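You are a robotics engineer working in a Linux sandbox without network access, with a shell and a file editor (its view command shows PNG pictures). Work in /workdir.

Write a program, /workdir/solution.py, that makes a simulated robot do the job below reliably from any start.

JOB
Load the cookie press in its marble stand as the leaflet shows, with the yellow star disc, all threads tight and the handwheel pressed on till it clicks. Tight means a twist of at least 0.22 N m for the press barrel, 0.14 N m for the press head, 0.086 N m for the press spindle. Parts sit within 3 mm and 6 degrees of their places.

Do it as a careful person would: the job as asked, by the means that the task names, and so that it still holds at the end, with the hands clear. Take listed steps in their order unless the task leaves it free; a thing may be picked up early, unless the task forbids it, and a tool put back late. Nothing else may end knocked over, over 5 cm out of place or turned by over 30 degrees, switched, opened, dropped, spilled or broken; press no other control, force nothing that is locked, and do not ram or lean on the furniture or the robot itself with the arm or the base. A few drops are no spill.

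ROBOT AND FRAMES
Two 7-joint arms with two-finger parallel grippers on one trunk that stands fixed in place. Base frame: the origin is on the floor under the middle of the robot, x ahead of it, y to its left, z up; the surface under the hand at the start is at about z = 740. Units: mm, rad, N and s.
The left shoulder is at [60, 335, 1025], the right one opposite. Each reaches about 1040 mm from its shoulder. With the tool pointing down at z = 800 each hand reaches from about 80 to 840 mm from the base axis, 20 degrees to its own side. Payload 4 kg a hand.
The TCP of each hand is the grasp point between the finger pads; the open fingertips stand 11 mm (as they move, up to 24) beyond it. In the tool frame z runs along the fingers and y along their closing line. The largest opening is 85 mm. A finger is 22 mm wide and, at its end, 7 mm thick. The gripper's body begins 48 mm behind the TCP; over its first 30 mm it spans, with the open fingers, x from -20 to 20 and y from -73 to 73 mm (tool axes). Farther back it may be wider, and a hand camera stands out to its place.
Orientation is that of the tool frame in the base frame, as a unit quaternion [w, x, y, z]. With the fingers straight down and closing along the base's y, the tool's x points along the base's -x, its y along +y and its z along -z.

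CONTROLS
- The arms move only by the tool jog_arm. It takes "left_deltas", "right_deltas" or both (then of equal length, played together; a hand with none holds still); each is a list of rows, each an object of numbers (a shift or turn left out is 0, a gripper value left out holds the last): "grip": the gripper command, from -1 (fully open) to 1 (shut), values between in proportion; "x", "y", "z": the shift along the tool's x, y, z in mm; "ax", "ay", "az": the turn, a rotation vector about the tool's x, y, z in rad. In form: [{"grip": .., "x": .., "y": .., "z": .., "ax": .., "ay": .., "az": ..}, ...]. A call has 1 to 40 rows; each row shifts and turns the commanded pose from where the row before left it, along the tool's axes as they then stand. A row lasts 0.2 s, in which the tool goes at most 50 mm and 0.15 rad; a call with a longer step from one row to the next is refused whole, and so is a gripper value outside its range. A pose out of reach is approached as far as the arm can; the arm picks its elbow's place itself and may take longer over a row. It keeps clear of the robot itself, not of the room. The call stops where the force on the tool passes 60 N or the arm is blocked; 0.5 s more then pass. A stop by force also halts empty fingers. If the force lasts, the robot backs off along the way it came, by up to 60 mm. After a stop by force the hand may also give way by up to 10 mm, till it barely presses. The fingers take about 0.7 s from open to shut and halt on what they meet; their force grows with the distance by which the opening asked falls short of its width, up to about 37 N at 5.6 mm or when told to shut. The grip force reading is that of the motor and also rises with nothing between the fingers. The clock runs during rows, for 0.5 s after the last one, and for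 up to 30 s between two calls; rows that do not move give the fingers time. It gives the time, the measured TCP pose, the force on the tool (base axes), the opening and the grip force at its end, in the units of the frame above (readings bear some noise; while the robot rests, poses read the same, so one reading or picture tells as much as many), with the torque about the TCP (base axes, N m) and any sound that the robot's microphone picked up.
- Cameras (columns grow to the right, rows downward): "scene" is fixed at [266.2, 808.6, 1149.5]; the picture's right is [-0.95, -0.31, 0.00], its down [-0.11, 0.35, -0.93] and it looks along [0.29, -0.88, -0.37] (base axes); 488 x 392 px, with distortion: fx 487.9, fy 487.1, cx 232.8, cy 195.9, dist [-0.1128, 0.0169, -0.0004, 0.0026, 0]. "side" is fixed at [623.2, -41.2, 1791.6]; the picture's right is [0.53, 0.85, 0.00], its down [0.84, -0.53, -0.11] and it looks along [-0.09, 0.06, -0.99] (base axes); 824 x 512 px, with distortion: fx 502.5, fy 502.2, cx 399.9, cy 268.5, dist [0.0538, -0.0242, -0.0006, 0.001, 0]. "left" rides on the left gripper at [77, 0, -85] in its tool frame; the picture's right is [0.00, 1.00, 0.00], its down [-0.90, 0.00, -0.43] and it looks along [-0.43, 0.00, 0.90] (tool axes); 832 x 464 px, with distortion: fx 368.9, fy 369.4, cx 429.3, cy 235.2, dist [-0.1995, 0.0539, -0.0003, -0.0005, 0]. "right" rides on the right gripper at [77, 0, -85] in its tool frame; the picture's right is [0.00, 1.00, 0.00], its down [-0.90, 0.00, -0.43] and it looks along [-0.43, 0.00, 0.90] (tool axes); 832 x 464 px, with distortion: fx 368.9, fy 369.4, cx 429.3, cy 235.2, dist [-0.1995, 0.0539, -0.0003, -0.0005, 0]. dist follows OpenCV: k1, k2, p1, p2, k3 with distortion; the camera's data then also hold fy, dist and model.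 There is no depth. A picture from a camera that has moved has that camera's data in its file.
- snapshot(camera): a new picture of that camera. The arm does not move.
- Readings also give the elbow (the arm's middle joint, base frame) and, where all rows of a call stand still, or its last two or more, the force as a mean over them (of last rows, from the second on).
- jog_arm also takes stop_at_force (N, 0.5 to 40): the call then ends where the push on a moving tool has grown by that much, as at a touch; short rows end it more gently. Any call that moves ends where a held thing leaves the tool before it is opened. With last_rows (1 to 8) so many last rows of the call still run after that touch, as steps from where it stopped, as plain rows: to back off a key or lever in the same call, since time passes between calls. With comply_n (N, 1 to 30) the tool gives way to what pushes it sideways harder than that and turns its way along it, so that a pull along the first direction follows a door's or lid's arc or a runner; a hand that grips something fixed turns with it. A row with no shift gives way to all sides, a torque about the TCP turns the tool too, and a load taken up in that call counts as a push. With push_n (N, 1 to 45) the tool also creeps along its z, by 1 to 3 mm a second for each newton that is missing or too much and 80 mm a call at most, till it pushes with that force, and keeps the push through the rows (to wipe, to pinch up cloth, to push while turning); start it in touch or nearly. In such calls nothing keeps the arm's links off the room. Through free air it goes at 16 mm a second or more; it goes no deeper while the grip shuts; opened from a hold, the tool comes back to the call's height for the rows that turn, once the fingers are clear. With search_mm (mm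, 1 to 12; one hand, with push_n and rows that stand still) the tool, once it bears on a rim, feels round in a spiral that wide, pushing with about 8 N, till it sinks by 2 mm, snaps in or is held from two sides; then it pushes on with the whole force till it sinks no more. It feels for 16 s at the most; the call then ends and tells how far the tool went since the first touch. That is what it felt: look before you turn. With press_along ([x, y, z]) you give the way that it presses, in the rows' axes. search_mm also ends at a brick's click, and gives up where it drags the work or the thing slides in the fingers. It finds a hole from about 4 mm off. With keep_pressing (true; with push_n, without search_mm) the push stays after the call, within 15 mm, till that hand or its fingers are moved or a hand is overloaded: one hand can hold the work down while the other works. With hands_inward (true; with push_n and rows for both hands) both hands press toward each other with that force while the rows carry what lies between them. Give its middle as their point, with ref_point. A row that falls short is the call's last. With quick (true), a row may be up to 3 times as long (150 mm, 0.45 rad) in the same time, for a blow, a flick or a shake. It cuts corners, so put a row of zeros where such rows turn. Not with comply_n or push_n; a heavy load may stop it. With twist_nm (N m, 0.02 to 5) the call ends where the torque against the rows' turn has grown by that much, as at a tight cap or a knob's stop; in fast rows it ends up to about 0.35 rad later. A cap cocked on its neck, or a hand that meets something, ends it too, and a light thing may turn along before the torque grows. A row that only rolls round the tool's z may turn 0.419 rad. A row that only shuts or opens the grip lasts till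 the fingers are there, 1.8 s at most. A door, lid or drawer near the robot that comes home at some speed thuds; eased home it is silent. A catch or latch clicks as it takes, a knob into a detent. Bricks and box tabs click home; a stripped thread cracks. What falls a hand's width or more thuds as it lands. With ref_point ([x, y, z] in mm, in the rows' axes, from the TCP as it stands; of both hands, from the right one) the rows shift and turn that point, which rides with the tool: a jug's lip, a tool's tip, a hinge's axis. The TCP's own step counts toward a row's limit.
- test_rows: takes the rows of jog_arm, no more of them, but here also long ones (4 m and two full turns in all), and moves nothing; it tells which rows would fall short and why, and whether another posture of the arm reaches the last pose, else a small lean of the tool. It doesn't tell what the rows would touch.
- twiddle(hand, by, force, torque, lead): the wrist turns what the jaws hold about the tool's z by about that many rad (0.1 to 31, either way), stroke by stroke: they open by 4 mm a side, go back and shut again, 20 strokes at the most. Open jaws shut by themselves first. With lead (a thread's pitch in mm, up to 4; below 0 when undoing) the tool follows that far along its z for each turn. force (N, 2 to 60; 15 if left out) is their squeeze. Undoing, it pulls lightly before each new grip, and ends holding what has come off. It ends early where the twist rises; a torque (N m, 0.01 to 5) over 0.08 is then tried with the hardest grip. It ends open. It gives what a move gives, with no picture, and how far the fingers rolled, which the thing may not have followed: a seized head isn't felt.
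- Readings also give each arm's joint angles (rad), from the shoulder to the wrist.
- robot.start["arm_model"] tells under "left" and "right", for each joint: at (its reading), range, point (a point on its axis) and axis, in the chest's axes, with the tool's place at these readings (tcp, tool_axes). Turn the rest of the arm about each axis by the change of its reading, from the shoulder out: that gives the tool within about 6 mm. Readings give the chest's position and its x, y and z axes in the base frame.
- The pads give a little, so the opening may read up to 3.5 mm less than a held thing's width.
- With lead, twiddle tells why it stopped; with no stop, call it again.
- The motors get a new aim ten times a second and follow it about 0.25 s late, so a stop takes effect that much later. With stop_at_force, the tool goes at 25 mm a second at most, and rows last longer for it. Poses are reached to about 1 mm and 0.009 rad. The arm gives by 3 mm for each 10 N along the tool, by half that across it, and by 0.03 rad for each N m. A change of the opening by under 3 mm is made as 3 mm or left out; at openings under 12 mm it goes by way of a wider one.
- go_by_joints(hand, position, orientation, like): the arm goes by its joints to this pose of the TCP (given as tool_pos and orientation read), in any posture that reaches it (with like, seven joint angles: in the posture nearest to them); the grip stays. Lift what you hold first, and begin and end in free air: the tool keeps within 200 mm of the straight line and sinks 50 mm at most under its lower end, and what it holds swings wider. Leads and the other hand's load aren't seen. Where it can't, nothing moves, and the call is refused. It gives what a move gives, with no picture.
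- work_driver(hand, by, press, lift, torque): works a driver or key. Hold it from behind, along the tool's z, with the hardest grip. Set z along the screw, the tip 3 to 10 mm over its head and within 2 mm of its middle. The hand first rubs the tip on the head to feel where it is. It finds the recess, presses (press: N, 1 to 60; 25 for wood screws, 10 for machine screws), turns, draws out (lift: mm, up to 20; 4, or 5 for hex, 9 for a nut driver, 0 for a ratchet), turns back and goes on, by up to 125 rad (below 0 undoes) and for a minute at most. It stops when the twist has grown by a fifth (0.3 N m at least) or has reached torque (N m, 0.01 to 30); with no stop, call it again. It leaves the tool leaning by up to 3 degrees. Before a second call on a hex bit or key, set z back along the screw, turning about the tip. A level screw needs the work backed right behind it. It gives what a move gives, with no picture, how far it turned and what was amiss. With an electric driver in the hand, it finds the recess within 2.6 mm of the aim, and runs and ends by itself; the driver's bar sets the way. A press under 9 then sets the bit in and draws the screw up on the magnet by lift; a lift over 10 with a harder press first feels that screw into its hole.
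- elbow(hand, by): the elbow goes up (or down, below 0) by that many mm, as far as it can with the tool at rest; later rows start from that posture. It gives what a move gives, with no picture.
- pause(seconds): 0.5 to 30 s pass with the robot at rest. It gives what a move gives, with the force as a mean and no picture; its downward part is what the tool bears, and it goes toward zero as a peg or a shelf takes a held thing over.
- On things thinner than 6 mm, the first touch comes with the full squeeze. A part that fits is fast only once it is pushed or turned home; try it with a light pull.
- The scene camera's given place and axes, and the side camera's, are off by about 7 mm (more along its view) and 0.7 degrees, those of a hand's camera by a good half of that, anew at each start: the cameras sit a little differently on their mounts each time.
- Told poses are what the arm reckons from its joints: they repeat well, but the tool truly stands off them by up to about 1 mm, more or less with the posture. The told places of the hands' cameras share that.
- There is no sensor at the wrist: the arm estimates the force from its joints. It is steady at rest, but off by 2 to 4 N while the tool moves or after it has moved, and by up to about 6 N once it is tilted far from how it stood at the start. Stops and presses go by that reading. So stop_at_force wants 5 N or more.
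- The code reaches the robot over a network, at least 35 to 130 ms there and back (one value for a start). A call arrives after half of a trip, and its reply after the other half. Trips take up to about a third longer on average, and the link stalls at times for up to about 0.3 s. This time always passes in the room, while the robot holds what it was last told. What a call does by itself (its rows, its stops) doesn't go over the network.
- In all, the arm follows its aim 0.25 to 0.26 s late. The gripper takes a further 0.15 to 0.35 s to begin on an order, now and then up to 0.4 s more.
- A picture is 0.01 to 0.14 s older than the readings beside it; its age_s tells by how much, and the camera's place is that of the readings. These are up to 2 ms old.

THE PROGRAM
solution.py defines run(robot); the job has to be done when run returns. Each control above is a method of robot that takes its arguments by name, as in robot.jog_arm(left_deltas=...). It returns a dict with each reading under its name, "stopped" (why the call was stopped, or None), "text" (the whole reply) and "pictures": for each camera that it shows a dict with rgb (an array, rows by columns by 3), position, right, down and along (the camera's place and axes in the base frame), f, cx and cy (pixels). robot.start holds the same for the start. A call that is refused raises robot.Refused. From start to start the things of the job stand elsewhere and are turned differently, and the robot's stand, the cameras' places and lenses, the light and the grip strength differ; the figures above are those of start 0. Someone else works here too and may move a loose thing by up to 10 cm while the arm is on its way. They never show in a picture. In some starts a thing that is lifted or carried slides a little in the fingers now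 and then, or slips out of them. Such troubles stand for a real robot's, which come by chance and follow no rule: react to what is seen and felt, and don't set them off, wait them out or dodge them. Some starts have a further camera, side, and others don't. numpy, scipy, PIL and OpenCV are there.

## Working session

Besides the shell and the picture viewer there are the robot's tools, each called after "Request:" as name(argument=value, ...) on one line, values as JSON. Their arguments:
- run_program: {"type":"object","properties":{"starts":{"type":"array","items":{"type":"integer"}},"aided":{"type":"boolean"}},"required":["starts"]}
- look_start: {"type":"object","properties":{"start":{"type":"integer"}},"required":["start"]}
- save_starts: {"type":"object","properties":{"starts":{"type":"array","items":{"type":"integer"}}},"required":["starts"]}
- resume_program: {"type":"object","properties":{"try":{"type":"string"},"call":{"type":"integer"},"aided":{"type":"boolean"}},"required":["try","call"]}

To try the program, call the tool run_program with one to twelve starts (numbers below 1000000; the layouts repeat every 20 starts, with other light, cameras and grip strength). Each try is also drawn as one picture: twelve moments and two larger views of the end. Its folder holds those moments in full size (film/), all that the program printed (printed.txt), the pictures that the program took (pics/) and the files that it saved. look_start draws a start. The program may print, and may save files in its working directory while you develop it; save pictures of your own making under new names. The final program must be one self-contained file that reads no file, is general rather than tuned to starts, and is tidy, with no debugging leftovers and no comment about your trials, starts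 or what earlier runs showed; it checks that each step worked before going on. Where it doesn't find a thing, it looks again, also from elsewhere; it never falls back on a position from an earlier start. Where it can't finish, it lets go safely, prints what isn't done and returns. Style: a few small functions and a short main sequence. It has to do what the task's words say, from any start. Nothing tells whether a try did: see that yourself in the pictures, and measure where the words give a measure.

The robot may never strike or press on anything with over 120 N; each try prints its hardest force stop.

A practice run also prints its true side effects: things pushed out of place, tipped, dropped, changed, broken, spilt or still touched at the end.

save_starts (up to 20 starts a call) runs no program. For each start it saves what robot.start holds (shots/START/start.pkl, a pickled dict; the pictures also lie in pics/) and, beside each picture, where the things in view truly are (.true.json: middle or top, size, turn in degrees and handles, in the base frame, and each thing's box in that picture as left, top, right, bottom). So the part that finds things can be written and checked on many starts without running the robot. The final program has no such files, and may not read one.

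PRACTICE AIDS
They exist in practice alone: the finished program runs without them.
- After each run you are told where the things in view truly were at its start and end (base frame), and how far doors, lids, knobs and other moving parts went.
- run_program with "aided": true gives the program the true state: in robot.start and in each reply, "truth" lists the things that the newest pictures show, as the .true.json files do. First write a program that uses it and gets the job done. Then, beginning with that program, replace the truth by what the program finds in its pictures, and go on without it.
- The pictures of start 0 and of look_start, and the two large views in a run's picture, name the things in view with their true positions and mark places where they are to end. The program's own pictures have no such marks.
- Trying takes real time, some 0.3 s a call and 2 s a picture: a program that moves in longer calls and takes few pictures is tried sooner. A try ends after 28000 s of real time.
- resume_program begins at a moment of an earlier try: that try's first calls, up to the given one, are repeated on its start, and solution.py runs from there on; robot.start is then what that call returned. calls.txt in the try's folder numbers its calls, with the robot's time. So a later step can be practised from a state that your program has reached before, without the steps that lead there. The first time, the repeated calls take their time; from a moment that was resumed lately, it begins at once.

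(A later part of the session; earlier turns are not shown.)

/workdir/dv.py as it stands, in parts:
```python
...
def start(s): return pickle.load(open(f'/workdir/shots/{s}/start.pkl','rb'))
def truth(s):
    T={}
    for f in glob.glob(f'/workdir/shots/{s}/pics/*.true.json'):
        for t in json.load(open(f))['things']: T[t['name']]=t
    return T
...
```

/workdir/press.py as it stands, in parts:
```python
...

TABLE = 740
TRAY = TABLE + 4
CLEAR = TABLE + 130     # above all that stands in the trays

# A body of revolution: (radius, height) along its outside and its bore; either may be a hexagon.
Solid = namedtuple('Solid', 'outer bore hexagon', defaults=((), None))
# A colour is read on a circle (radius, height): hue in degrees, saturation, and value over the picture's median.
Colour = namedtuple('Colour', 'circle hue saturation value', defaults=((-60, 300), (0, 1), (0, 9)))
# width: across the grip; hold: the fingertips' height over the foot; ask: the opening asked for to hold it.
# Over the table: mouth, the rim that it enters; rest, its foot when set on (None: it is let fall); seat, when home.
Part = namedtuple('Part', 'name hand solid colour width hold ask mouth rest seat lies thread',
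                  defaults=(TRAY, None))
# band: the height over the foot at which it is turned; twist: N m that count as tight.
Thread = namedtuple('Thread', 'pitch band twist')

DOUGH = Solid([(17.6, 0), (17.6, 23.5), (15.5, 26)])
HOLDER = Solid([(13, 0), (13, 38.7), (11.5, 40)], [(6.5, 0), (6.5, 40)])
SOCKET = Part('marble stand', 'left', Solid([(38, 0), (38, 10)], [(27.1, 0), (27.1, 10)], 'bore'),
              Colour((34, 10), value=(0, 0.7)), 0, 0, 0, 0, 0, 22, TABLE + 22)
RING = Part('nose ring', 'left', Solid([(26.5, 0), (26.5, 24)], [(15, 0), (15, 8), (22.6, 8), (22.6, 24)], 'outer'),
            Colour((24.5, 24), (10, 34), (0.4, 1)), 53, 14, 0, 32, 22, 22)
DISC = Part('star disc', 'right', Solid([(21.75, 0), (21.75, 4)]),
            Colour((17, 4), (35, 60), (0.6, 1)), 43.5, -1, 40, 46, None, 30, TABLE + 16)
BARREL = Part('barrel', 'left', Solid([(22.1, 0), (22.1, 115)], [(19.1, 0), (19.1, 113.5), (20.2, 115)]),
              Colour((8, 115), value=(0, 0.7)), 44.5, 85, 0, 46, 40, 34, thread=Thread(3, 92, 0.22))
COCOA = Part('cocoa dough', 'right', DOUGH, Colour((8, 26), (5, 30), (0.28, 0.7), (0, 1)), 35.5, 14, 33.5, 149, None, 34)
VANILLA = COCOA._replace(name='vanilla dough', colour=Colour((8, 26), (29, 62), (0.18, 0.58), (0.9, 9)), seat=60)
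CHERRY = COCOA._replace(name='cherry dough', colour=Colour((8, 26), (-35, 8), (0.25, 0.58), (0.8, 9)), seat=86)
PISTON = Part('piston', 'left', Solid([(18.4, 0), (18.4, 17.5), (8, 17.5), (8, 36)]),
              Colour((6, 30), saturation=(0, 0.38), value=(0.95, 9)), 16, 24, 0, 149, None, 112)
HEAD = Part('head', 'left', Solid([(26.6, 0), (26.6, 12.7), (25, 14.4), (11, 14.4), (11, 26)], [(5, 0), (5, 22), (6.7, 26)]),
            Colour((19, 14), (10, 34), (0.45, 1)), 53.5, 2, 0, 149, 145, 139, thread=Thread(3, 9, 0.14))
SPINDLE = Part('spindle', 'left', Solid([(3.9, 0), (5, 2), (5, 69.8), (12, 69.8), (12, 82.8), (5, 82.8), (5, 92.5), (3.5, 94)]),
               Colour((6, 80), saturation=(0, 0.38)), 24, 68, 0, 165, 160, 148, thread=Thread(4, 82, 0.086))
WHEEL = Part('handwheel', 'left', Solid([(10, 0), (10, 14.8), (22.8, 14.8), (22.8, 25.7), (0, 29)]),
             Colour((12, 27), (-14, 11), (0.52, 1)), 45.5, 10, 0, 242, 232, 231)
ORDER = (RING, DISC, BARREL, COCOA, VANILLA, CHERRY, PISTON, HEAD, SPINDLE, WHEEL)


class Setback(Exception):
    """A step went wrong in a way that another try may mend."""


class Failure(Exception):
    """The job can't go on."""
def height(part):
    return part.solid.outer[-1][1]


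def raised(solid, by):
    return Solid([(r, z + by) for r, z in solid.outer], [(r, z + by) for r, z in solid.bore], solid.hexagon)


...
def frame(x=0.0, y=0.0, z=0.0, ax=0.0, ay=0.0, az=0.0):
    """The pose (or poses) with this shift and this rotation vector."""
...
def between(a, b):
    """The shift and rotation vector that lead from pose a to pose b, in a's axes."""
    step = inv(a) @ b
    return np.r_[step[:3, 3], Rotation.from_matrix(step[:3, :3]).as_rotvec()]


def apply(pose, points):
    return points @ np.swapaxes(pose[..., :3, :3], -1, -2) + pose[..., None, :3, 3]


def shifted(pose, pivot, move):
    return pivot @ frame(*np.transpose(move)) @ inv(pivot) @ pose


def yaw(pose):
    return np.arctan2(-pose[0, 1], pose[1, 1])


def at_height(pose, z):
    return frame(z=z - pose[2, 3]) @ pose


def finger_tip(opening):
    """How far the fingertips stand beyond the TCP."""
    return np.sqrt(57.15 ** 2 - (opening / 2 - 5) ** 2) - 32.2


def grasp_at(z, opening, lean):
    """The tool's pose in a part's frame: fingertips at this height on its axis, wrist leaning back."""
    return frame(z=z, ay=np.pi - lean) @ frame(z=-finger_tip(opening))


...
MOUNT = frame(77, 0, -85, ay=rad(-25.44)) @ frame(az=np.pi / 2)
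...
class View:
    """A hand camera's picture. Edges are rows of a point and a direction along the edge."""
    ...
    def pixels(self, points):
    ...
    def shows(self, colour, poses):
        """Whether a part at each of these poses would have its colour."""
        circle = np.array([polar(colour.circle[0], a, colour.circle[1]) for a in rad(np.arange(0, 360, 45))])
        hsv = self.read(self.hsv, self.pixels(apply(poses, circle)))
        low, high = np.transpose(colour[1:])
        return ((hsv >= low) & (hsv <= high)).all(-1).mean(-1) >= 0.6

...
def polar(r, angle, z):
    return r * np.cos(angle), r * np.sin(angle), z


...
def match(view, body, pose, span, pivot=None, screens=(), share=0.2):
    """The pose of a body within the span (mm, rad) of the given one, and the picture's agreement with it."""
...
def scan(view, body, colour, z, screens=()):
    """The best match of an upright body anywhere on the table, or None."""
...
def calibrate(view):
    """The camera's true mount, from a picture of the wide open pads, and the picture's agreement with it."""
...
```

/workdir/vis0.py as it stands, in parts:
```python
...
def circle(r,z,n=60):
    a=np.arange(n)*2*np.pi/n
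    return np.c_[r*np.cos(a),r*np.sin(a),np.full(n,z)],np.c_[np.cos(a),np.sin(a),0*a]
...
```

View /workdir/tmp/a.png

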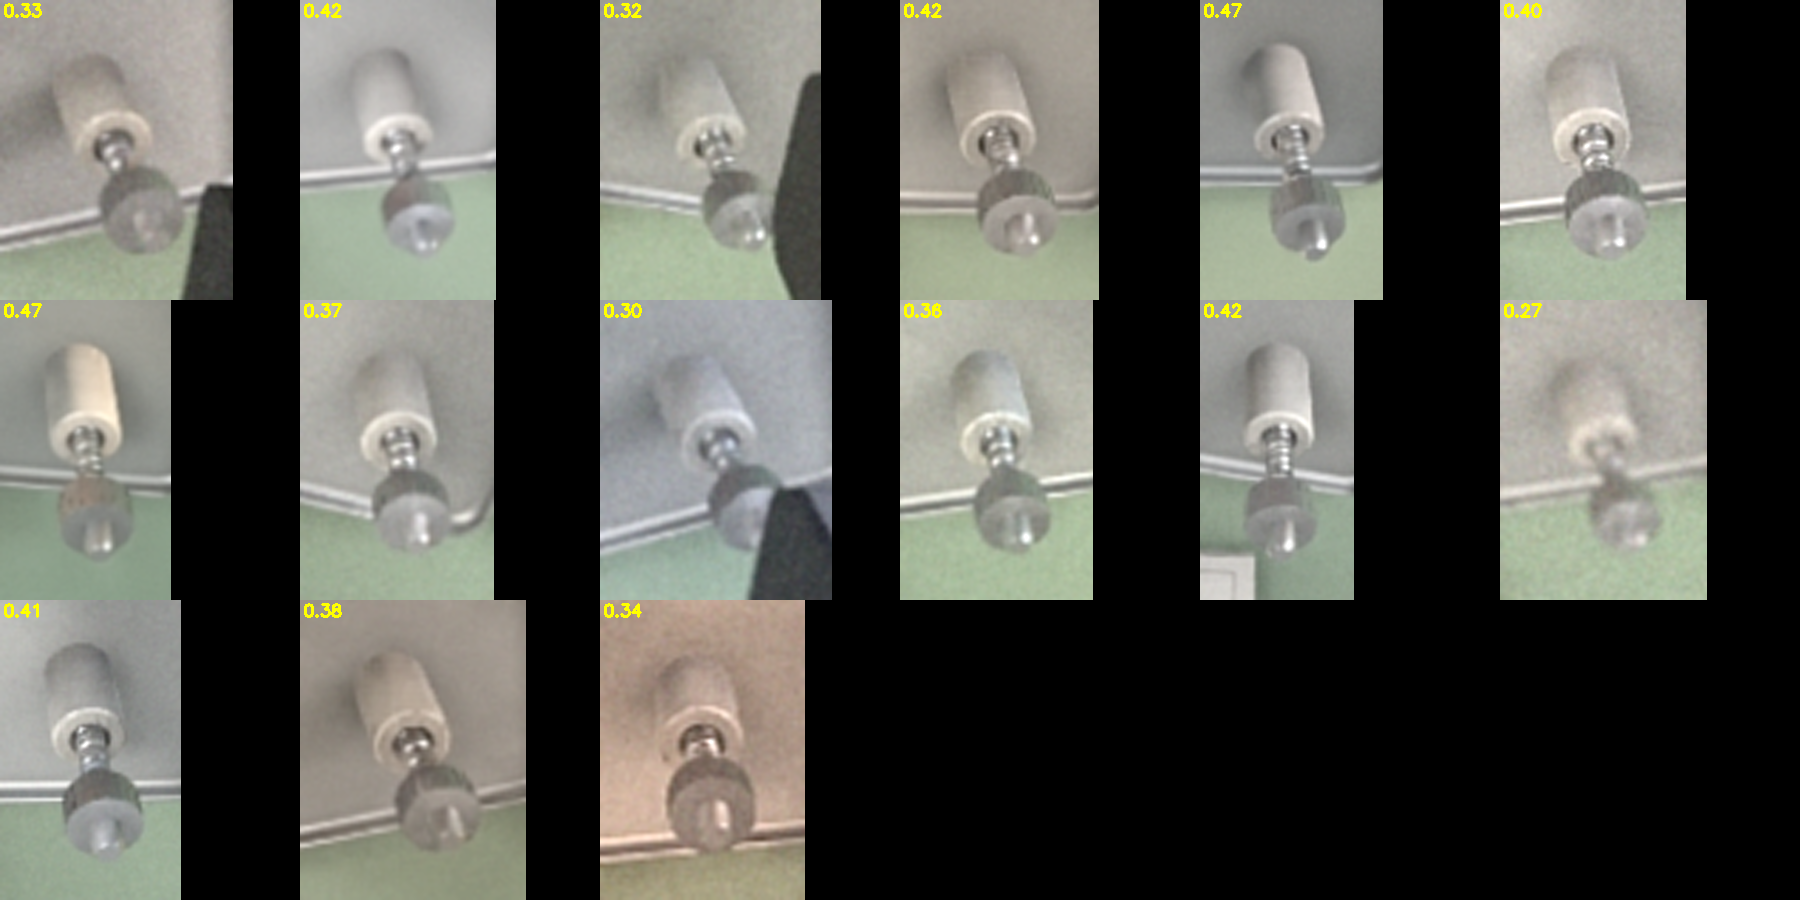

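```bash
cd /workdir && python3 - <<'E'
s=open('press.py').read()
old=s[s.index('TABLE = 740'):s.index('class Setback')]
new='''TABLE = 740
TRAY = TABLE + 4
CLEAR = TABLE + 128     # above all that stands in the trays
HOVER = 32              # from a held part's foot down to the rim that it is to enter

# A body of revolution: (radius, height) along its outside and its bore; either may be a hexagon.
Solid = namedtuple('Solid', 'outer bore hexagon', defaults=((), None))
# Read on circles (radius, height): hue in degrees, saturation, and value over the picture's median.
Colour = namedtuple('Colour', 'circles hue saturation value', defaults=((-60, 300), (0, 1), (0, 9)))
# twist: the N m that count as tight.
Thread = namedtuple('Thread', 'pitch twist')
# seat: its foot's height over the stand's slab when home; rest: when it is set on (None: it is let fall).
# width: across the grip; hold: the fingertips' height over its foot; ask: the opening asked for to hold it.
Part = namedtuple('Part', 'name hand solid colour seat rest width hold ask lies thread',
                  defaults=(None, 0, 0, 0, TRAY, None))

SOCKET = Part('marble stand', 'left', Solid([(38, 0), (38, 10)], [(27.1, 0), (27.1, 10)], 'bore'),
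              Colour([(34, 10)], value=(0, 0.7)), seat=0, lies=TABLE + 22)
RING = Part('nose ring', 'left',
            Solid([(26.5, 0), (26.5, 24)], [(15, 0), (15, 8), (22.6, 8), (22.6, 24)], 'outer'),
            Colour([(24.5, 24)], (10, 34), (0.4, 1)), seat=0, rest=0, width=53, hold=14)
DISC = Part('star disc', 'right', Solid([(21.75, 0), (21.75, 4)]),
            Colour([(17, 4)], (35, 60), (0.6, 1)), seat=8, width=43.5, hold=-1, ask=40, lies=TABLE + 16)
BARREL = Part('barrel', 'left', Solid([(22.1, 0), (22.1, 115)], [(19.1, 0), (19.1, 113.5), (20.2, 115)]),
              Colour([(8, 115)], value=(0, 0.7)), seat=12, rest=18, width=44.5, hold=85, thread=Thread(3, 0.22))
COCOA = Part('cocoa dough', 'right', Solid([(17.6, 0), (17.6, 23.5), (15.5, 26)]),
             Colour([(8, 26)], (5, 30), (0.28, 0.7), (0, 1)), seat=12, width=35.5, hold=14, ask=33.8)
VANILLA = COCOA._replace(name='vanilla dough', colour=Colour([(8, 26)], (29, 62), (0.18, 0.58), (0.9, 9)), seat=38)
CHERRY = COCOA._replace(name='cherry dough', colour=Colour([(8, 26)], (-35, 8), (0.25, 0.58), (0.8, 9)), seat=64)
PISTON = Part('piston', 'left', Solid([(18.4, 0), (18.4, 17.5), (8, 17.5), (8, 36)]),
              Colour([(6, 30)], saturation=(0, 0.38), value=(0.95, 9)), seat=90, width=16, hold=24)
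HEAD = Part('head', 'left',
            Solid([(26.6, 0), (26.6, 12.7), (25, 14.4), (11, 14.4), (11, 26)], [(5, 0), (5, 22), (6.7, 26)]),
            Colour([(19, 14)], (10, 34), (0.45, 1)), seat=117, rest=123, width=53.5, hold=2, thread=Thread(3, 0.14))
SPINDLE = Part('spindle', 'left',
               Solid([(3.9, 0), (5, 2), (5, 69.8), (12, 69.8), (12, 82.8), (5, 82.8), (5, 92.5), (3.5, 94)]),
               Colour([(9, 15), (8, 78)], saturation=(0, 0.38)), seat=126, rest=138, width=24, hold=68,
               thread=Thread(4, 0.086))
WHEEL = Part('handwheel', 'left', Solid([(10, 0), (10, 14.8), (22.8, 14.8), (22.8, 25.7), (0, 29)]),
             Colour([(12, 27)], (-14, 11), (0.52, 1)), seat=209, rest=210, width=45.5, hold=10)
ORDER = (RING, DISC, BARREL, COCOA, VANILLA, CHERRY, PISTON, HEAD, SPINDLE, WHEEL)
DOUGHS = (COCOA, VANILLA, CHERRY)
RACKED_SPINDLE = [Solid([(12, 69.8), (12, 82.8)]), Solid([(13, 0), (13, 39.5)])]    # its collar over its holder


'''
s=s.replace(old,new)
s=s.replace('''        circle = np.array([polar(colour.circle[0], a, colour.circle[1]) for a in rad(np.arange(0, 360, 45))])
        hsv = self.read(self.hsv, self.pixels(apply(poses, circle)))''','''        probes = np.array([polar(r, a, z) for r, z in colour.circles for a in rad(np.arange(0, 360, 45))])
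        hsv = self.read(self.hsv, self.pixels(apply(poses, probes)))''')
s+='''

# ------------------------------------------------------------------ the arms

POSTURE = [-0.15, 0.45, -0.7, 1.45, 0.3, 1.35, 2.5]     # elbow up and out; the arms' joints are mirrored
SURVEYS = ((555, 275, 1030, 0), (660, 275, 1010, 9), (570, 90, 1080, 5), (470, 280, 1020, 0), (600, 430, 1020, 5))
LEANS = rad(np.arange(0, 37, 3))
WRIST, REACH = 310, 716     # from the wrist to the TCP, and the farthest from the shoulder to the wrist


class Arm:
    """One arm, with the pose last commanded (aim) and the tool's pose in the frame of what it holds (grasp)."""

    def __init__(self, robot, side):
        self.robot, self.side, self.reply = robot, side, robot.start
        self.sign = 1 if side == 'left' else -1
        self.shoulder = np.add(robot.start['chest position'], [60, 335 * self.sign, 0])
        self.aim, self.mount, self.grasp = self.pose(), MOUNT, None

    def read(self, name):
        return self.reply[f'{self.side}_{name}']

    def pose(self):
        return frame(*self.read('tool_pos'), *Rotation.from_quat(np.roll(self.read('orientation'), -1)).as_rotvec())

    def reaches(self, pose):
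        return norm(pose[:3, 3] - WRIST * pose[:3, 2] - self.shoulder) < REACH

    def bearing(self, place):
        return np.arctan2(place[1, 3] - self.shoulder[1], place[0, 3] - self.shoulder[0])

    def facing(self, place, hexagon=None):
        """An upright frame at this place, turned so that the wrist is well within its range."""
        heading = self.bearing(place) + self.sign * rad(4 if hexagon else 12)
        if hexagon:
            heading += (yaw(place) - heading) % rad(60)
        return frame(*place[:3, 3], az=heading)

    def survey(self, index):
        x, y, z, lean = SURVEYS[index]
        return frame(x, y * self.sign, z, az=self.sign * rad(8)) @ frame(ay=np.pi - rad(lean))

    def follow(self, poses, **options):
        """Go through these poses, one a row. False if a stop ended it early."""
        rows = [dict(zip(('x', 'y', 'z', 'ax', 'ay', 'az'), between(a, b).round(6).tolist()))
                for a, b in zip([self.aim, *poses], poses)]
        for first in range(0, len(rows), 40):
            self.reply = self.robot.jog_arm(**{f'{self.side}_deltas': rows[first:first + 40]}, **options)
            if self.reply['stopped']:
                self.aim = self.pose()
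                return False
        self.aim = poses[-1]
        return True

    def line(self, pose, step):
        way = between(self.aim, pose)
        count = int(max(norm(way[:3]) / step, norm(way[3:]) / 0.14)) + 1
        return [self.aim @ frame(*way * (i + 1) / count) for i in range(count)]

    def move(self, *poses, step=45):
        for pose in poses:
            if not self.follow(self.line(pose, step)):
                raise Setback(self.reply['stopped'])

    def feel(self, pose, step=4, force=6):
        """Go slowly toward a pose. False if the tool met something on the way."""
        return self.follow(self.line(pose, step), stop_at_force=force)

    def rise(self, z):
        if self.aim[2, 3] < z - 2:
            self.move(at_height(self.aim, z), step=25)

    def trim(self, about):
        """Take it that the aim of this point (a frame in the tool) is where the point has got to."""
        self.aim = frame(*(self.pose() @ about - self.aim @ about)[:3, 3]) @ self.aim

    def grip(self, opening):
        command = float(np.clip(1 - opening / 42.5, -1, 1))
        self.reply = self.robot.jog_arm(**{f'{self.side}_deltas': [{'grip': command}]})

    def pause(self, seconds=0.5):
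        self.reply = self.robot.pause(seconds=seconds)

    def look(self):
        self.pause()
        picture = self.robot.snapshot(camera=self.side)['pictures'][self.side]
        return View(picture, self.read('tool_pos'), self.read('opening'), self.mount)

    def get_ready(self):
        """Take up a known posture, and calibrate the camera on the open fingers."""
        pose = self.survey(0)
        turn = np.roll(Rotation.from_matrix(pose[:3, :3]).as_quat(), 1)
        self.reply = self.robot.go_by_joints(hand=self.side, position=pose[:3, 3].tolist(), orientation=turn.tolist(),
                                             like=POSTURE)
        self.aim = self.pose()
        for index in range(len(SURVEYS)):
            self.move(self.survey(index))
            mount, score = calibrate(self.look())
            note('calibrate', self.side, between(MOUNT, mount), score)
            if score > 0.6:
                self.mount = mount
                return
        raise Failure(f'the {self.side} camera does not make out its fingers')


# ------------------------------------------------------------------ the press

class Press:
    """The stand (place: the floor of its socket) with the parts that are in it so far."""

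    def __init__(self):
        self.place, self.parts = None, [SOCKET]

    def solids(self, but=None):
        return [raised(part.solid, part.seat) for part in self.parts if part is not but]

    def topmost(self):
        return max(self.parts, key=lambda part: part.seat + height(part))

    def rim(self):
        return SOCKET.lies + self.topmost().seat + height(self.topmost())

    def find(self, arm):
        """Look for the stand's socket from one viewpoint after another."""
        for index in (2, 0, 1, 3, 4):
            arm.move(at_height(arm.survey(index), max(arm.aim[2, 3], SURVEYS[index][2])))
            place, score = scan(arm.look(), [SOCKET.solid], SOCKET.colour, SOCKET.lies, self.solids(but=SOCKET))
            note('find stand', place, score)
            if score > 0.4:
                self.place = frame(*place[:2, 3], SOCKET.lies, az=yaw(place))
                return
        raise Failure('the marble stand is not to be seen')

    def measure(self, view):
        """Bring the place up to date from a close view of the topmost part. False if that isn't there."""
        top = self.topmost()
        body, pivot = [raised(top.solid, top.seat)], at_height(self.place, self.rim())
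        span = (7, 7, 0.6, 0.005, 0.005, 0.12 * bool(top.solid.hexagon))
        pose, score = match(view, body, self.place, span, pivot, self.solids(but=top))
        note('measure press', top.name, between(pivot, pose @ inv(self.place) @ pivot), score, view=view, body=body, pose=pose, screens=self.solids(but=top))
        if score > 0.3:
            self.place = frame(*(pose @ inv(self.place) @ pivot)[:2, 3], SOCKET.lies, az=yaw(pose))
        return score > 0.3


# ------------------------------------------------------------------ the steps

def least_lean(arm, places, z, opening):
    """The most upright grasp with which the arm reaches all these places."""
    for lean in LEANS:
        grasp = grasp_at(max(z, min(z, 2) + 10 * np.sin(lean) * (z > 0)), opening, lean)
        if all(arm.reaches(place @ grasp) for place in places):
            return grasp
    raise Setback('it is out of reach')


def plan_grasp(arm, part, place, press):
    hexagon, crossing = part.solid.hexagon, max(CLEAR, press.rim() + HOVER)
    places = [arm.facing(at_height(p, crossing), hexagon) for p in (place, press.place)]
    if part.thread:
        places[1] = places[1] @ frame(az=FIRST_TURN)
    return least_lean(arm, places, part.hold, part.width)


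def approach(arm, part, press):
    """Find a part and bring the open hand over it. Gives its place and the grasp to use."""
    body = RACKED_SPINDLE if part is SPINDLE else [part.solid]
    turn = 0.1 * bool(part.solid.hexagon)
    for index in 2 * list(range(len(SURVEYS))):
        arm.rise(CLEAR + 25)
        arm.move(arm.survey(index))
        view = arm.look()
        place, score = scan(view, body, part.colour, part.lies)
        note('scan', part.name, index, place, score)
        if score < 0.36 or norm((place - press.place)[:2, 3]) < 45:
            continue
        place = arm.facing(at_height(place, part.lies), part.solid.hexagon)
        grasp = plan_grasp(arm, part, place, press)
        hover = frame(z=height(part) - part.hold + 30) @ place @ grasp
        arm.grip(part.width + 18)
        arm.move(at_height(hover, max(hover[2, 3], CLEAR + 25)))
        if not arm.feel(hover, force=8):
            continue
        view = arm.look()
        seen, score = match(view, body, place, (10, 10, 1, 0, 0, turn))
        note('hover', part.name, between(place, seen), score, view=view, body=body, pose=seen)
        if score > 0.38 and view.shows(part.colour, seen):
            return at_height(seen, part.lies), grasp
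    raise Failure(f'the {part.name} is not to be seen')


def pick(arm, part, press):
    place, grasp = approach(arm, part, press)
    over = frame(z=height(part) - part.hold + 15) @ place @ grasp
    arm.move(over)
    arm.trim(np.eye(4))
    if not arm.feel(place @ grasp, force=8):
        raise Setback('the fingers met something')
    if part.ask:
        arm.grip(part.width + 4)
    arm.grip(part.ask)
    arm.grasp = inv(place) @ arm.pose()
    note('gripped', part.name, arm.read('opening'), between(grasp, arm.grasp))
    if not -4 < arm.read('opening') - part.width < 2:
        raise Setback('the fingers missed it')
    arm.move(frame(z=42 if part is SPINDLE else 15) @ arm.aim, step=8)
    arm.rise(max(CLEAR, press.rim() + HOVER) + arm.grasp[2, 3])


def measure_held(arm, part):
    """Look how the part sits in the fingers, and give the picture."""
    view = arm.look()
    expected, pivot = view.tool @ inv(arm.grasp), view.tool @ frame(z=finger_tip(part.width) - 6)
    turn = 0.03 * bool(part.solid.hexagon)
    pose, score = match(view, [part.solid], expected, (3, 1.5, 2.5, 0.005, 0.02, turn), pivot)
    note('held', part.name, between(expected, pose), score, view=view, body=[part.solid], pose=pose)
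    if score < 0.25:
        raise Setback('it is not in the fingers')
    arm.grasp, view.held = inv(pose) @ view.tool, (part.solid, pose)
    return view


def carry(arm, part, press):
    """Bring the held part just over the press, upright and in line with it. Gives its pose there."""
    def over(gap):
        place = arm.facing(at_height(press.place, press.rim() + gap), part.solid.hexagon)
        return place @ frame(az=FIRST_TURN * bool(part.thread))

    arm.move(at_height(over(HOVER), max(CLEAR, press.rim() + HOVER)) @ arm.grasp, over(HOVER) @ arm.grasp, step=35)
    if not press.measure(measure_held(arm, part)):
        raise Failure('the press is not where it was')
    arm.move(over(5) @ arm.grasp, step=8)
    measure_held(arm, part)
    note('landing', between(arm.aim @ inv(arm.grasp), arm.pose() @ inv(arm.grasp)))
    arm.trim(inv(arm.grasp))
    return over(2)


def set_on(arm, part, press):
    """Lower the held part till it rests on the press, or till the fingers are just over the rim."""
    over = carry(arm, part, press)
    if part.rest is None:
        tips = apply(arm.grasp, np.array([[x, 0, finger_tip(part.width)] for x in (-9, 9)]))
        goal = expected = press.rim() + 0.7 - tips[:, 2].min()
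    else:
        expected = SOCKET.lies + part.rest
        goal = expected - 5
    arm.move(over @ arm.grasp, step=2)
    arm.feel(at_height(over, goal) @ arm.grasp, step=1.5)
    foot = arm.pose() @ inv(arm.grasp)
    note('set on', part.name, between(at_height(over, expected), foot), arm.read('wrist_force'), arm.reply['stopped'])
    if foot[2, 3] > expected + 2.2:
        raise Failure('it did not go in')


def let_go(arm, part):
    arm.grip(part.width + 9)
    arm.grasp = None


FIRST_TURN = rad(25)


def swing(arm, press, angle, drop=0.0, step=0.14, **options):
    """Turn the tool about the press's axis."""
    count = int(abs(angle) / step) + 1
    return arm.follow([shifted(arm.aim, press.place, (0, 0, -drop * t, 0, 0, angle * t))
                       for t in np.arange(1, count + 1) / count], **options)


def widest_stroke(arm, part, press):
    """The tool's pose at the end of a stroke, and the angle that the arm can sweep up to it."""
    end = frame(*press.place[:2, 3], SOCKET.lies + part.rest, az=arm.bearing(press.place) + rad(5))
    strokes = []
    for lean in LEANS[:-2]:
        grasp = grasp_at(part.hold - 3, part.width, lean)
        reached = itertools.takewhile(lambda a: arm.reaches(end @ frame(az=a) @ grasp), rad(np.arange(0, 271, 5)))
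        strokes.append((max(reached, default=0), -lean, end, grasp))
    sweep, lean, end, grasp = max(strokes, key=lambda stroke: stroke[:2])
    return end, grasp, sweep, lean


def twist(arm):
    readings = []
    for _ in range(3):
        arm.pause(1)
        readings.append(arm.read('moment')[2])
    note('twist', readings)
    return np.mean(readings)


def screw_home(arm, part, press):
    per_rad = part.thread.pitch / (2 * np.pi)
    travel = (part.rest - part.seat) / per_rad
    turned = FIRST_TURN + rad(7)
    swing(arm, press, -turned, turned * per_rad)
    let_go(arm, part)
    end, grasp, sweep, lean = widest_stroke(arm, part, press)
    note('stroke', np.degrees([sweep, lean]))
    arm.move(frame(z=-turned * per_rad) @ end @ grasp, step=5)
    arm.trim(np.eye(4))
    arm.move(frame(z=-turned * per_rad) @ end @ grasp, step=5)
    while turned < travel + rad(200):
        swing(arm, press, sweep, step=0.14 if lean else 0.4)
        arm.grip(part.width - 3)
        drop = per_rad * np.clip(travel - turned, 0, sweep)
        swing(arm, press, -sweep, drop)
        turned += sweep
        note('turned', np.degrees(turned), arm.read('opening'), arm.read('finger_force'), arm.read('wrist_force'), arm.read('joint angles')[6], arm.reply['stopped'])
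        late = turned > travel - rad(60)
        held = twist(arm) if late else 0
        arm.grip(part.width + 9)
        if late:
            note('net twist', held - twist(arm), truth=part.name)


def press_home(arm, part, press):
    for _ in range(25):
        arm.move(frame(z=-2) @ arm.aim, step=1)
        note('press', arm.pose()[:3, 3], arm.read('wrist_force'), arm.reply['text'].split('heard')[1:])
        if 'snap' in arm.reply['text'] or 'click' in arm.reply['text']:
            break
        if arm.read('wrist_force')[2] > 50:
            break
    arm.move(frame(z=(arm.pose() - arm.aim)[2, 3]) @ arm.aim, step=3)
    note('eased', arm.pose()[:3, 3], arm.read('wrist_force'))


def inspect(arm, part, press):
    """Back off and look at the part in the press. Gives how far it stands over its seat, or None if it isn't there."""
    top = max(press.rim(), SOCKET.lies + part.seat + height(part))
    over = arm.facing(at_height(press.place, top))
    arm.move(frame(z=top + 12 - (arm.aim @ frame(z=finger_tip(part.width)))[2, 3]) @ arm.aim, step=10)
    arm.move(over @ least_lean(arm, [over], 40, part.width))
    view = arm.look()
    if part in DOUGHS:
        return 0 if press.measure(view) else None
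    seat = frame(z=part.seat) @ press.place
    screens = [raised(solid, -part.seat) for solid in press.solids()]
    pose, score = match(view, [part.solid], seat, (3, 3, 6, 0.02, 0.02, 0.06 * bool(part.solid.hexagon)),
                        frame(z=height(part)) @ seat, screens)
    note('inspect', part.name, between(seat, pose), score, view=view, body=[part.solid], pose=pose, screens=screens, truth=part.name)
    return (pose - seat)[2, 3] if score > 0.25 else None


def fit(arm, part, press):
    pick(arm, part, press)
    set_on(arm, part, press)
    if part.thread:
        screw_home(arm, part, press)
    else:
        if part is WHEEL:
            press_home(arm, part, press)
        let_go(arm, part)
    inspect(arm, part, press)
    press.parts.append(part)


def note(*args, **kwargs):
    pass


def run(robot):
    arms = {side: Arm(robot, side) for side in ('left', 'right')}
    press = Press()
    for arm in arms.values():
        arm.get_ready()
    press.find(arms['left'])
    for part in ORDER:
        arm = arms[part.hand]
        for other in arms.values():
            if other is not arm:
                other.move(other.survey(0))
        fit(arm, part, press)
    for arm in arms.values():
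        arm.move(arm.survey(0))
'''
open('press.py','w').write(s)
E
cat > solution.py <<'E'
import sys; sys.path.insert(0,'/workdir')
import importlib, dev
def run(robot): dev.run(robot)
E
cat > dev.py <<'E'
"""Practice wrapper: logs calls and notes, saves views."""
import numpy as np, pickle, traceback, time, cv2
import press, dv
TRUE={'barrel':'press barrel','piston':'press piston','head':'press head','spindle':'press spindle','handwheel':'press handwheel'}
class Proxy:
    def __init__(s,r): s.r=r; s.start=r.start; s.Refused=r.Refused; s.t=0; s.n=0; s.truth={}; s.views=[]
    def __getattr__(s,k):
        def f(**a):
            r=getattr(s.r,k)(**a); s.n+=1; s.t=r.get('time',s.t)
            if k=='snapshot': s.truth={t['name']:t for t in r.get('truth') or []}
            ex=[l for l in r['text'].split('\n') if not l.startswith(('time','left_','right_','chest','left j','right j','picture','Picture')) and l.strip()]
            if ex and k!='snapshot': print(f'      [{s.n}] {k}:',' | '.join(ex)[:260])
            return r
        return f
def fmt(a):
    if isinstance(a,np.ndarray) and a.shape==(4,4): return '(%.1f %.1f %.1f yaw %.1f)'%(*a[:3,3],np.degrees(press.yaw(a)))
    if isinstance(a,np.ndarray) and a.shape==(6,): return '[%.2f %.2f %.2f | %.2f %.2f %.2f]'%(*a[:3],*np.degrees(a[3:]))
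    if isinstance(a,(float,np.floating)): return '%.2f'%a
    return str(a)
def run(robot,main=None):
    P=Proxy(robot); log=[]
    def note(*a,view=None,body=None,pose=None,screens=(),truth=None):
        print(f'{P.t:6.1f} [{P.n}]',*map(fmt,a))
        if view is not None:
            log.append(dict(tag=' '.join(map(str,a[:2])),n=P.n,picture={k:v for k,v in view.lens.items()},tool=view.tool,camera=view.camera,opening=view.opening,held=view.held and (tuple(view.held[0]),view.held[1]),body=[tuple(b) for b in body or []],pose=pose,screens=[tuple(b) for b in screens],truth=P.truth,score=a[-1]))
            if truth:
                t=P.truth.get(TRUE.get(truth,truth)); st=P.truth.get('marble stand')
                if t: print('         TRUE',t['centre'][:2],t['foot_top_z'],'yaw',t['yaw'],'tilt',t['tilt'],'stand',st and (st['centre'][:2],st['yaw']))
    press.note=note
    try: (main or press.run)(P)
    except Exception: traceback.print_exc(file=__import__('sys').stdout)
    finally: pickle.dump(log,open('log.pkl','wb'))
E
python3 -c "import dev"
```

```text
(no output)
```

Request:
run_program(starts=[7], aided=true)

```text
start 7: the program ran to its end; ended at 377 s after 268 calls; force stops 0; side effects: none; picture: runs/010_start7/film.png
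truly, at the start (base frame, mm): marble stand middle [742.0, -2.0, 756.0], turned -167.0 degrees; nose ring middle [584.0, 212.0, 756.0], turned -96.0 degrees; star disc middle [569.0, -290.0, 758.0], turned -86.0 degrees; cocoa dough middle [694.0, -282.0, 757.0], turned -86.0 degrees; vanilla dough middle [699.0, -362.0, 757.0], turned -86.0 degrees; cherry dough middle [689.0, -202.0, 757.0], turned -86.0 degrees; press piston middle [658.0, 204.0, 762.0], turned -96.0 degrees; press barrel middle [733.0, 196.0, 801.0], turned -96.0 degrees; press head middle [647.0, 281.0, 757.0], turned -96.0 degrees; press spindle middle [748.0, 330.0, 791.0], turned -96.0 degrees; press handwheel middle [595.0, 357.0, 758.0], turned -96.0 degrees; flower disc middle [564.0, -210.0, 758.0], turned -86.0 degrees; press tray middle [666.0, 274.0, 762.0], turned -96.0 degrees; diamond disc middle [575.0, -370.0, 758.0], turned -86.0 degrees; dough tray middle [644.0, -285.0, 748.0], turned -86.0 degrees
truly, at the end (base frame, mm): marble stand middle [742.0, -2.0, 756.0], turned -167.0 degrees; nose ring middle [742.0, -2.0, 774.0], turned -109.0 degrees; star disc middle [742.0, -2.0, 772.0], turned -66.0 degrees; cocoa dough middle [743.0, -2.0, 891.0], turned -65.0 degrees; vanilla dough middle [699.0, -363.0, 757.0], turned -86.0 degrees; cherry dough middle [689.0, -202.0, 757.0], turned -86.0 degrees; press piston middle [658.0, 204.0, 762.0], turned -96.0 degrees; press barrel middle [742.0, -2.0, 831.0], turned -98.0 degrees; press head middle [647.0, 281.0, 757.0], turned -96.0 degrees; press spindle middle [748.0, 330.0, 791.0], turned -96.0 degrees; press handwheel middle [595.0, 357.0, 758.0], turned -96.0 degrees; leaflet middle [956.0, -95.0, 873.0], turned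 -91.0 degrees; press tray middle [666.0, 274.0, 762.0], turned -96.0 degrees; flower disc middle [564.0, -210.0, 758.0], turned -86.0 degrees; dough tray middle [644.0, -285.0, 748.0], turned -86.0 degrees; diamond disc middle [575.0, -370.0, 758.0], turned -86.0 degrees
21, -0.2, -0.21]
 264.7 [187] net twist 0.17
 269.9 [190] turned 912.00 44.10 15.90 [-2.1, -3.0, 0.4] 2.56 None
 274.7 [193] twist [0.12, 0.1, 0.08]
 280.4 [197] twist [-0.12, -0.11, -0.12]
 280.4 [197] net twist 0.22
 285.6 [200] turned 967.00 44.10 16.70 [-0.7, -3.4, 0.7] 2.56 None
 290.4 [203] twist [-0.03, -0.04, -0.04]
 296.3 [207] twist [-0.08, -0.08, -0.08]
 296.3 [207] net twist 0.04
 300.3 [211] inspect barrel [1.43 0.01 -0.96 | 0.15 -0.11 0.00] 0.73
         TRUE [742.0, -2.0] [774.0, 889.0] yaw -98.0 tilt 0 stand ([742.0, -2.0], -167.0)
 305.3 [215] scan cocoa dough 0 (694.7 -282.1 743.3 yaw 0.0) 0.80
 313.3 [220] hover cocoa dough [-0.75 -0.08 0.27 | -0.00 0.00 -0.00] 0.74
 318.4 [224] gripped cocoa dough 33.90 [-0.30 -0.52 -0.53 | -0.06 -0.09 -0.18]
 325.6 [230] held cocoa dough [4.63 -0.29 -2.69 | -0.03 -1.25 -0.01] 0.57
 325.6 [230] measure press barrel [0.82 0.18 -0.47 | 0.01 0.02 0.00] 0.74
 328.3 [233] held cocoa dough [-0.12 -0.00 0.08 | 0.02 -0.04 0.00] 0.50
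 328.3 [233] landing [-1.55 -0.52 0.31 | -0.19 -0.15 0.27]
 332.2 [235] set on cocoa dough [-0.29 0.06 -0.55 | -0.17 -0.19 0.28] [0.2, 2.0, -0.5] None
 336.3 [240] measure press barrel [-0.23 -0.21 -0.37 | 0.05 -0.02 0.00] 0.57
 341.5 [244] scan vanilla dough 0 (540.9 -390.0 744.8 yaw -0.0) 0.39
 349.9 [249] hover vanilla dough [-10.10 -6.34 0.34 | 0.00 -0.00 -0.00] 0.20
 353.9 [253] scan vanilla dough 1 (699.5 -362.3 742.6 yaw 0.0) 0.76
 361.9 [258] hover vanilla dough [-0.62 0.30 0.64 | 0.00 0.00 -0.00] 0.78
      [262] jog_arm: stopped in row 1 (right hand): the held thing left the tool; the commanded pose is now the measured one
 367.9 [262] gripped vanilla dough 33.90 [-0.49 -0.78 1.80 | -0.18 0.08 -0.18]
 377.0 [268] held vanilla dough [0.20 -1.18 -1.33 | -0.02 -0.46 -0.01] 0.08
Traceback (most recent call last):
  File "/workdir/dev.py", line 30, in run
    try: (main or press.run)(P)
         ~~~~~~~~~~~~~~~~~~~^^^
  File "/workdir/press.py", line 694, in run
    fit(arm, part, press)
    ~~~^^^^^^^^^^^^^^^^^^
  File "/workdir/press.py", line 668, in fit
    set_on(arm, part, press)
    ~~~~~~^^^^^^^^^^^^^^^^^^
  File "/workdir/press.py", line 561, in set_on
    over = carry(arm, part, press)
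  File "/workdir/press.py", line 550, in carry
    if not press.measure(measure_held(arm, part)):
                         ~~~~~~~~~~~~^^^^^^^^^^^
  File "/workdir/press.py", line 538, in measure_held
    raise Setback('it is not in the fingers')
press.Setback: it is not in the fingers
```

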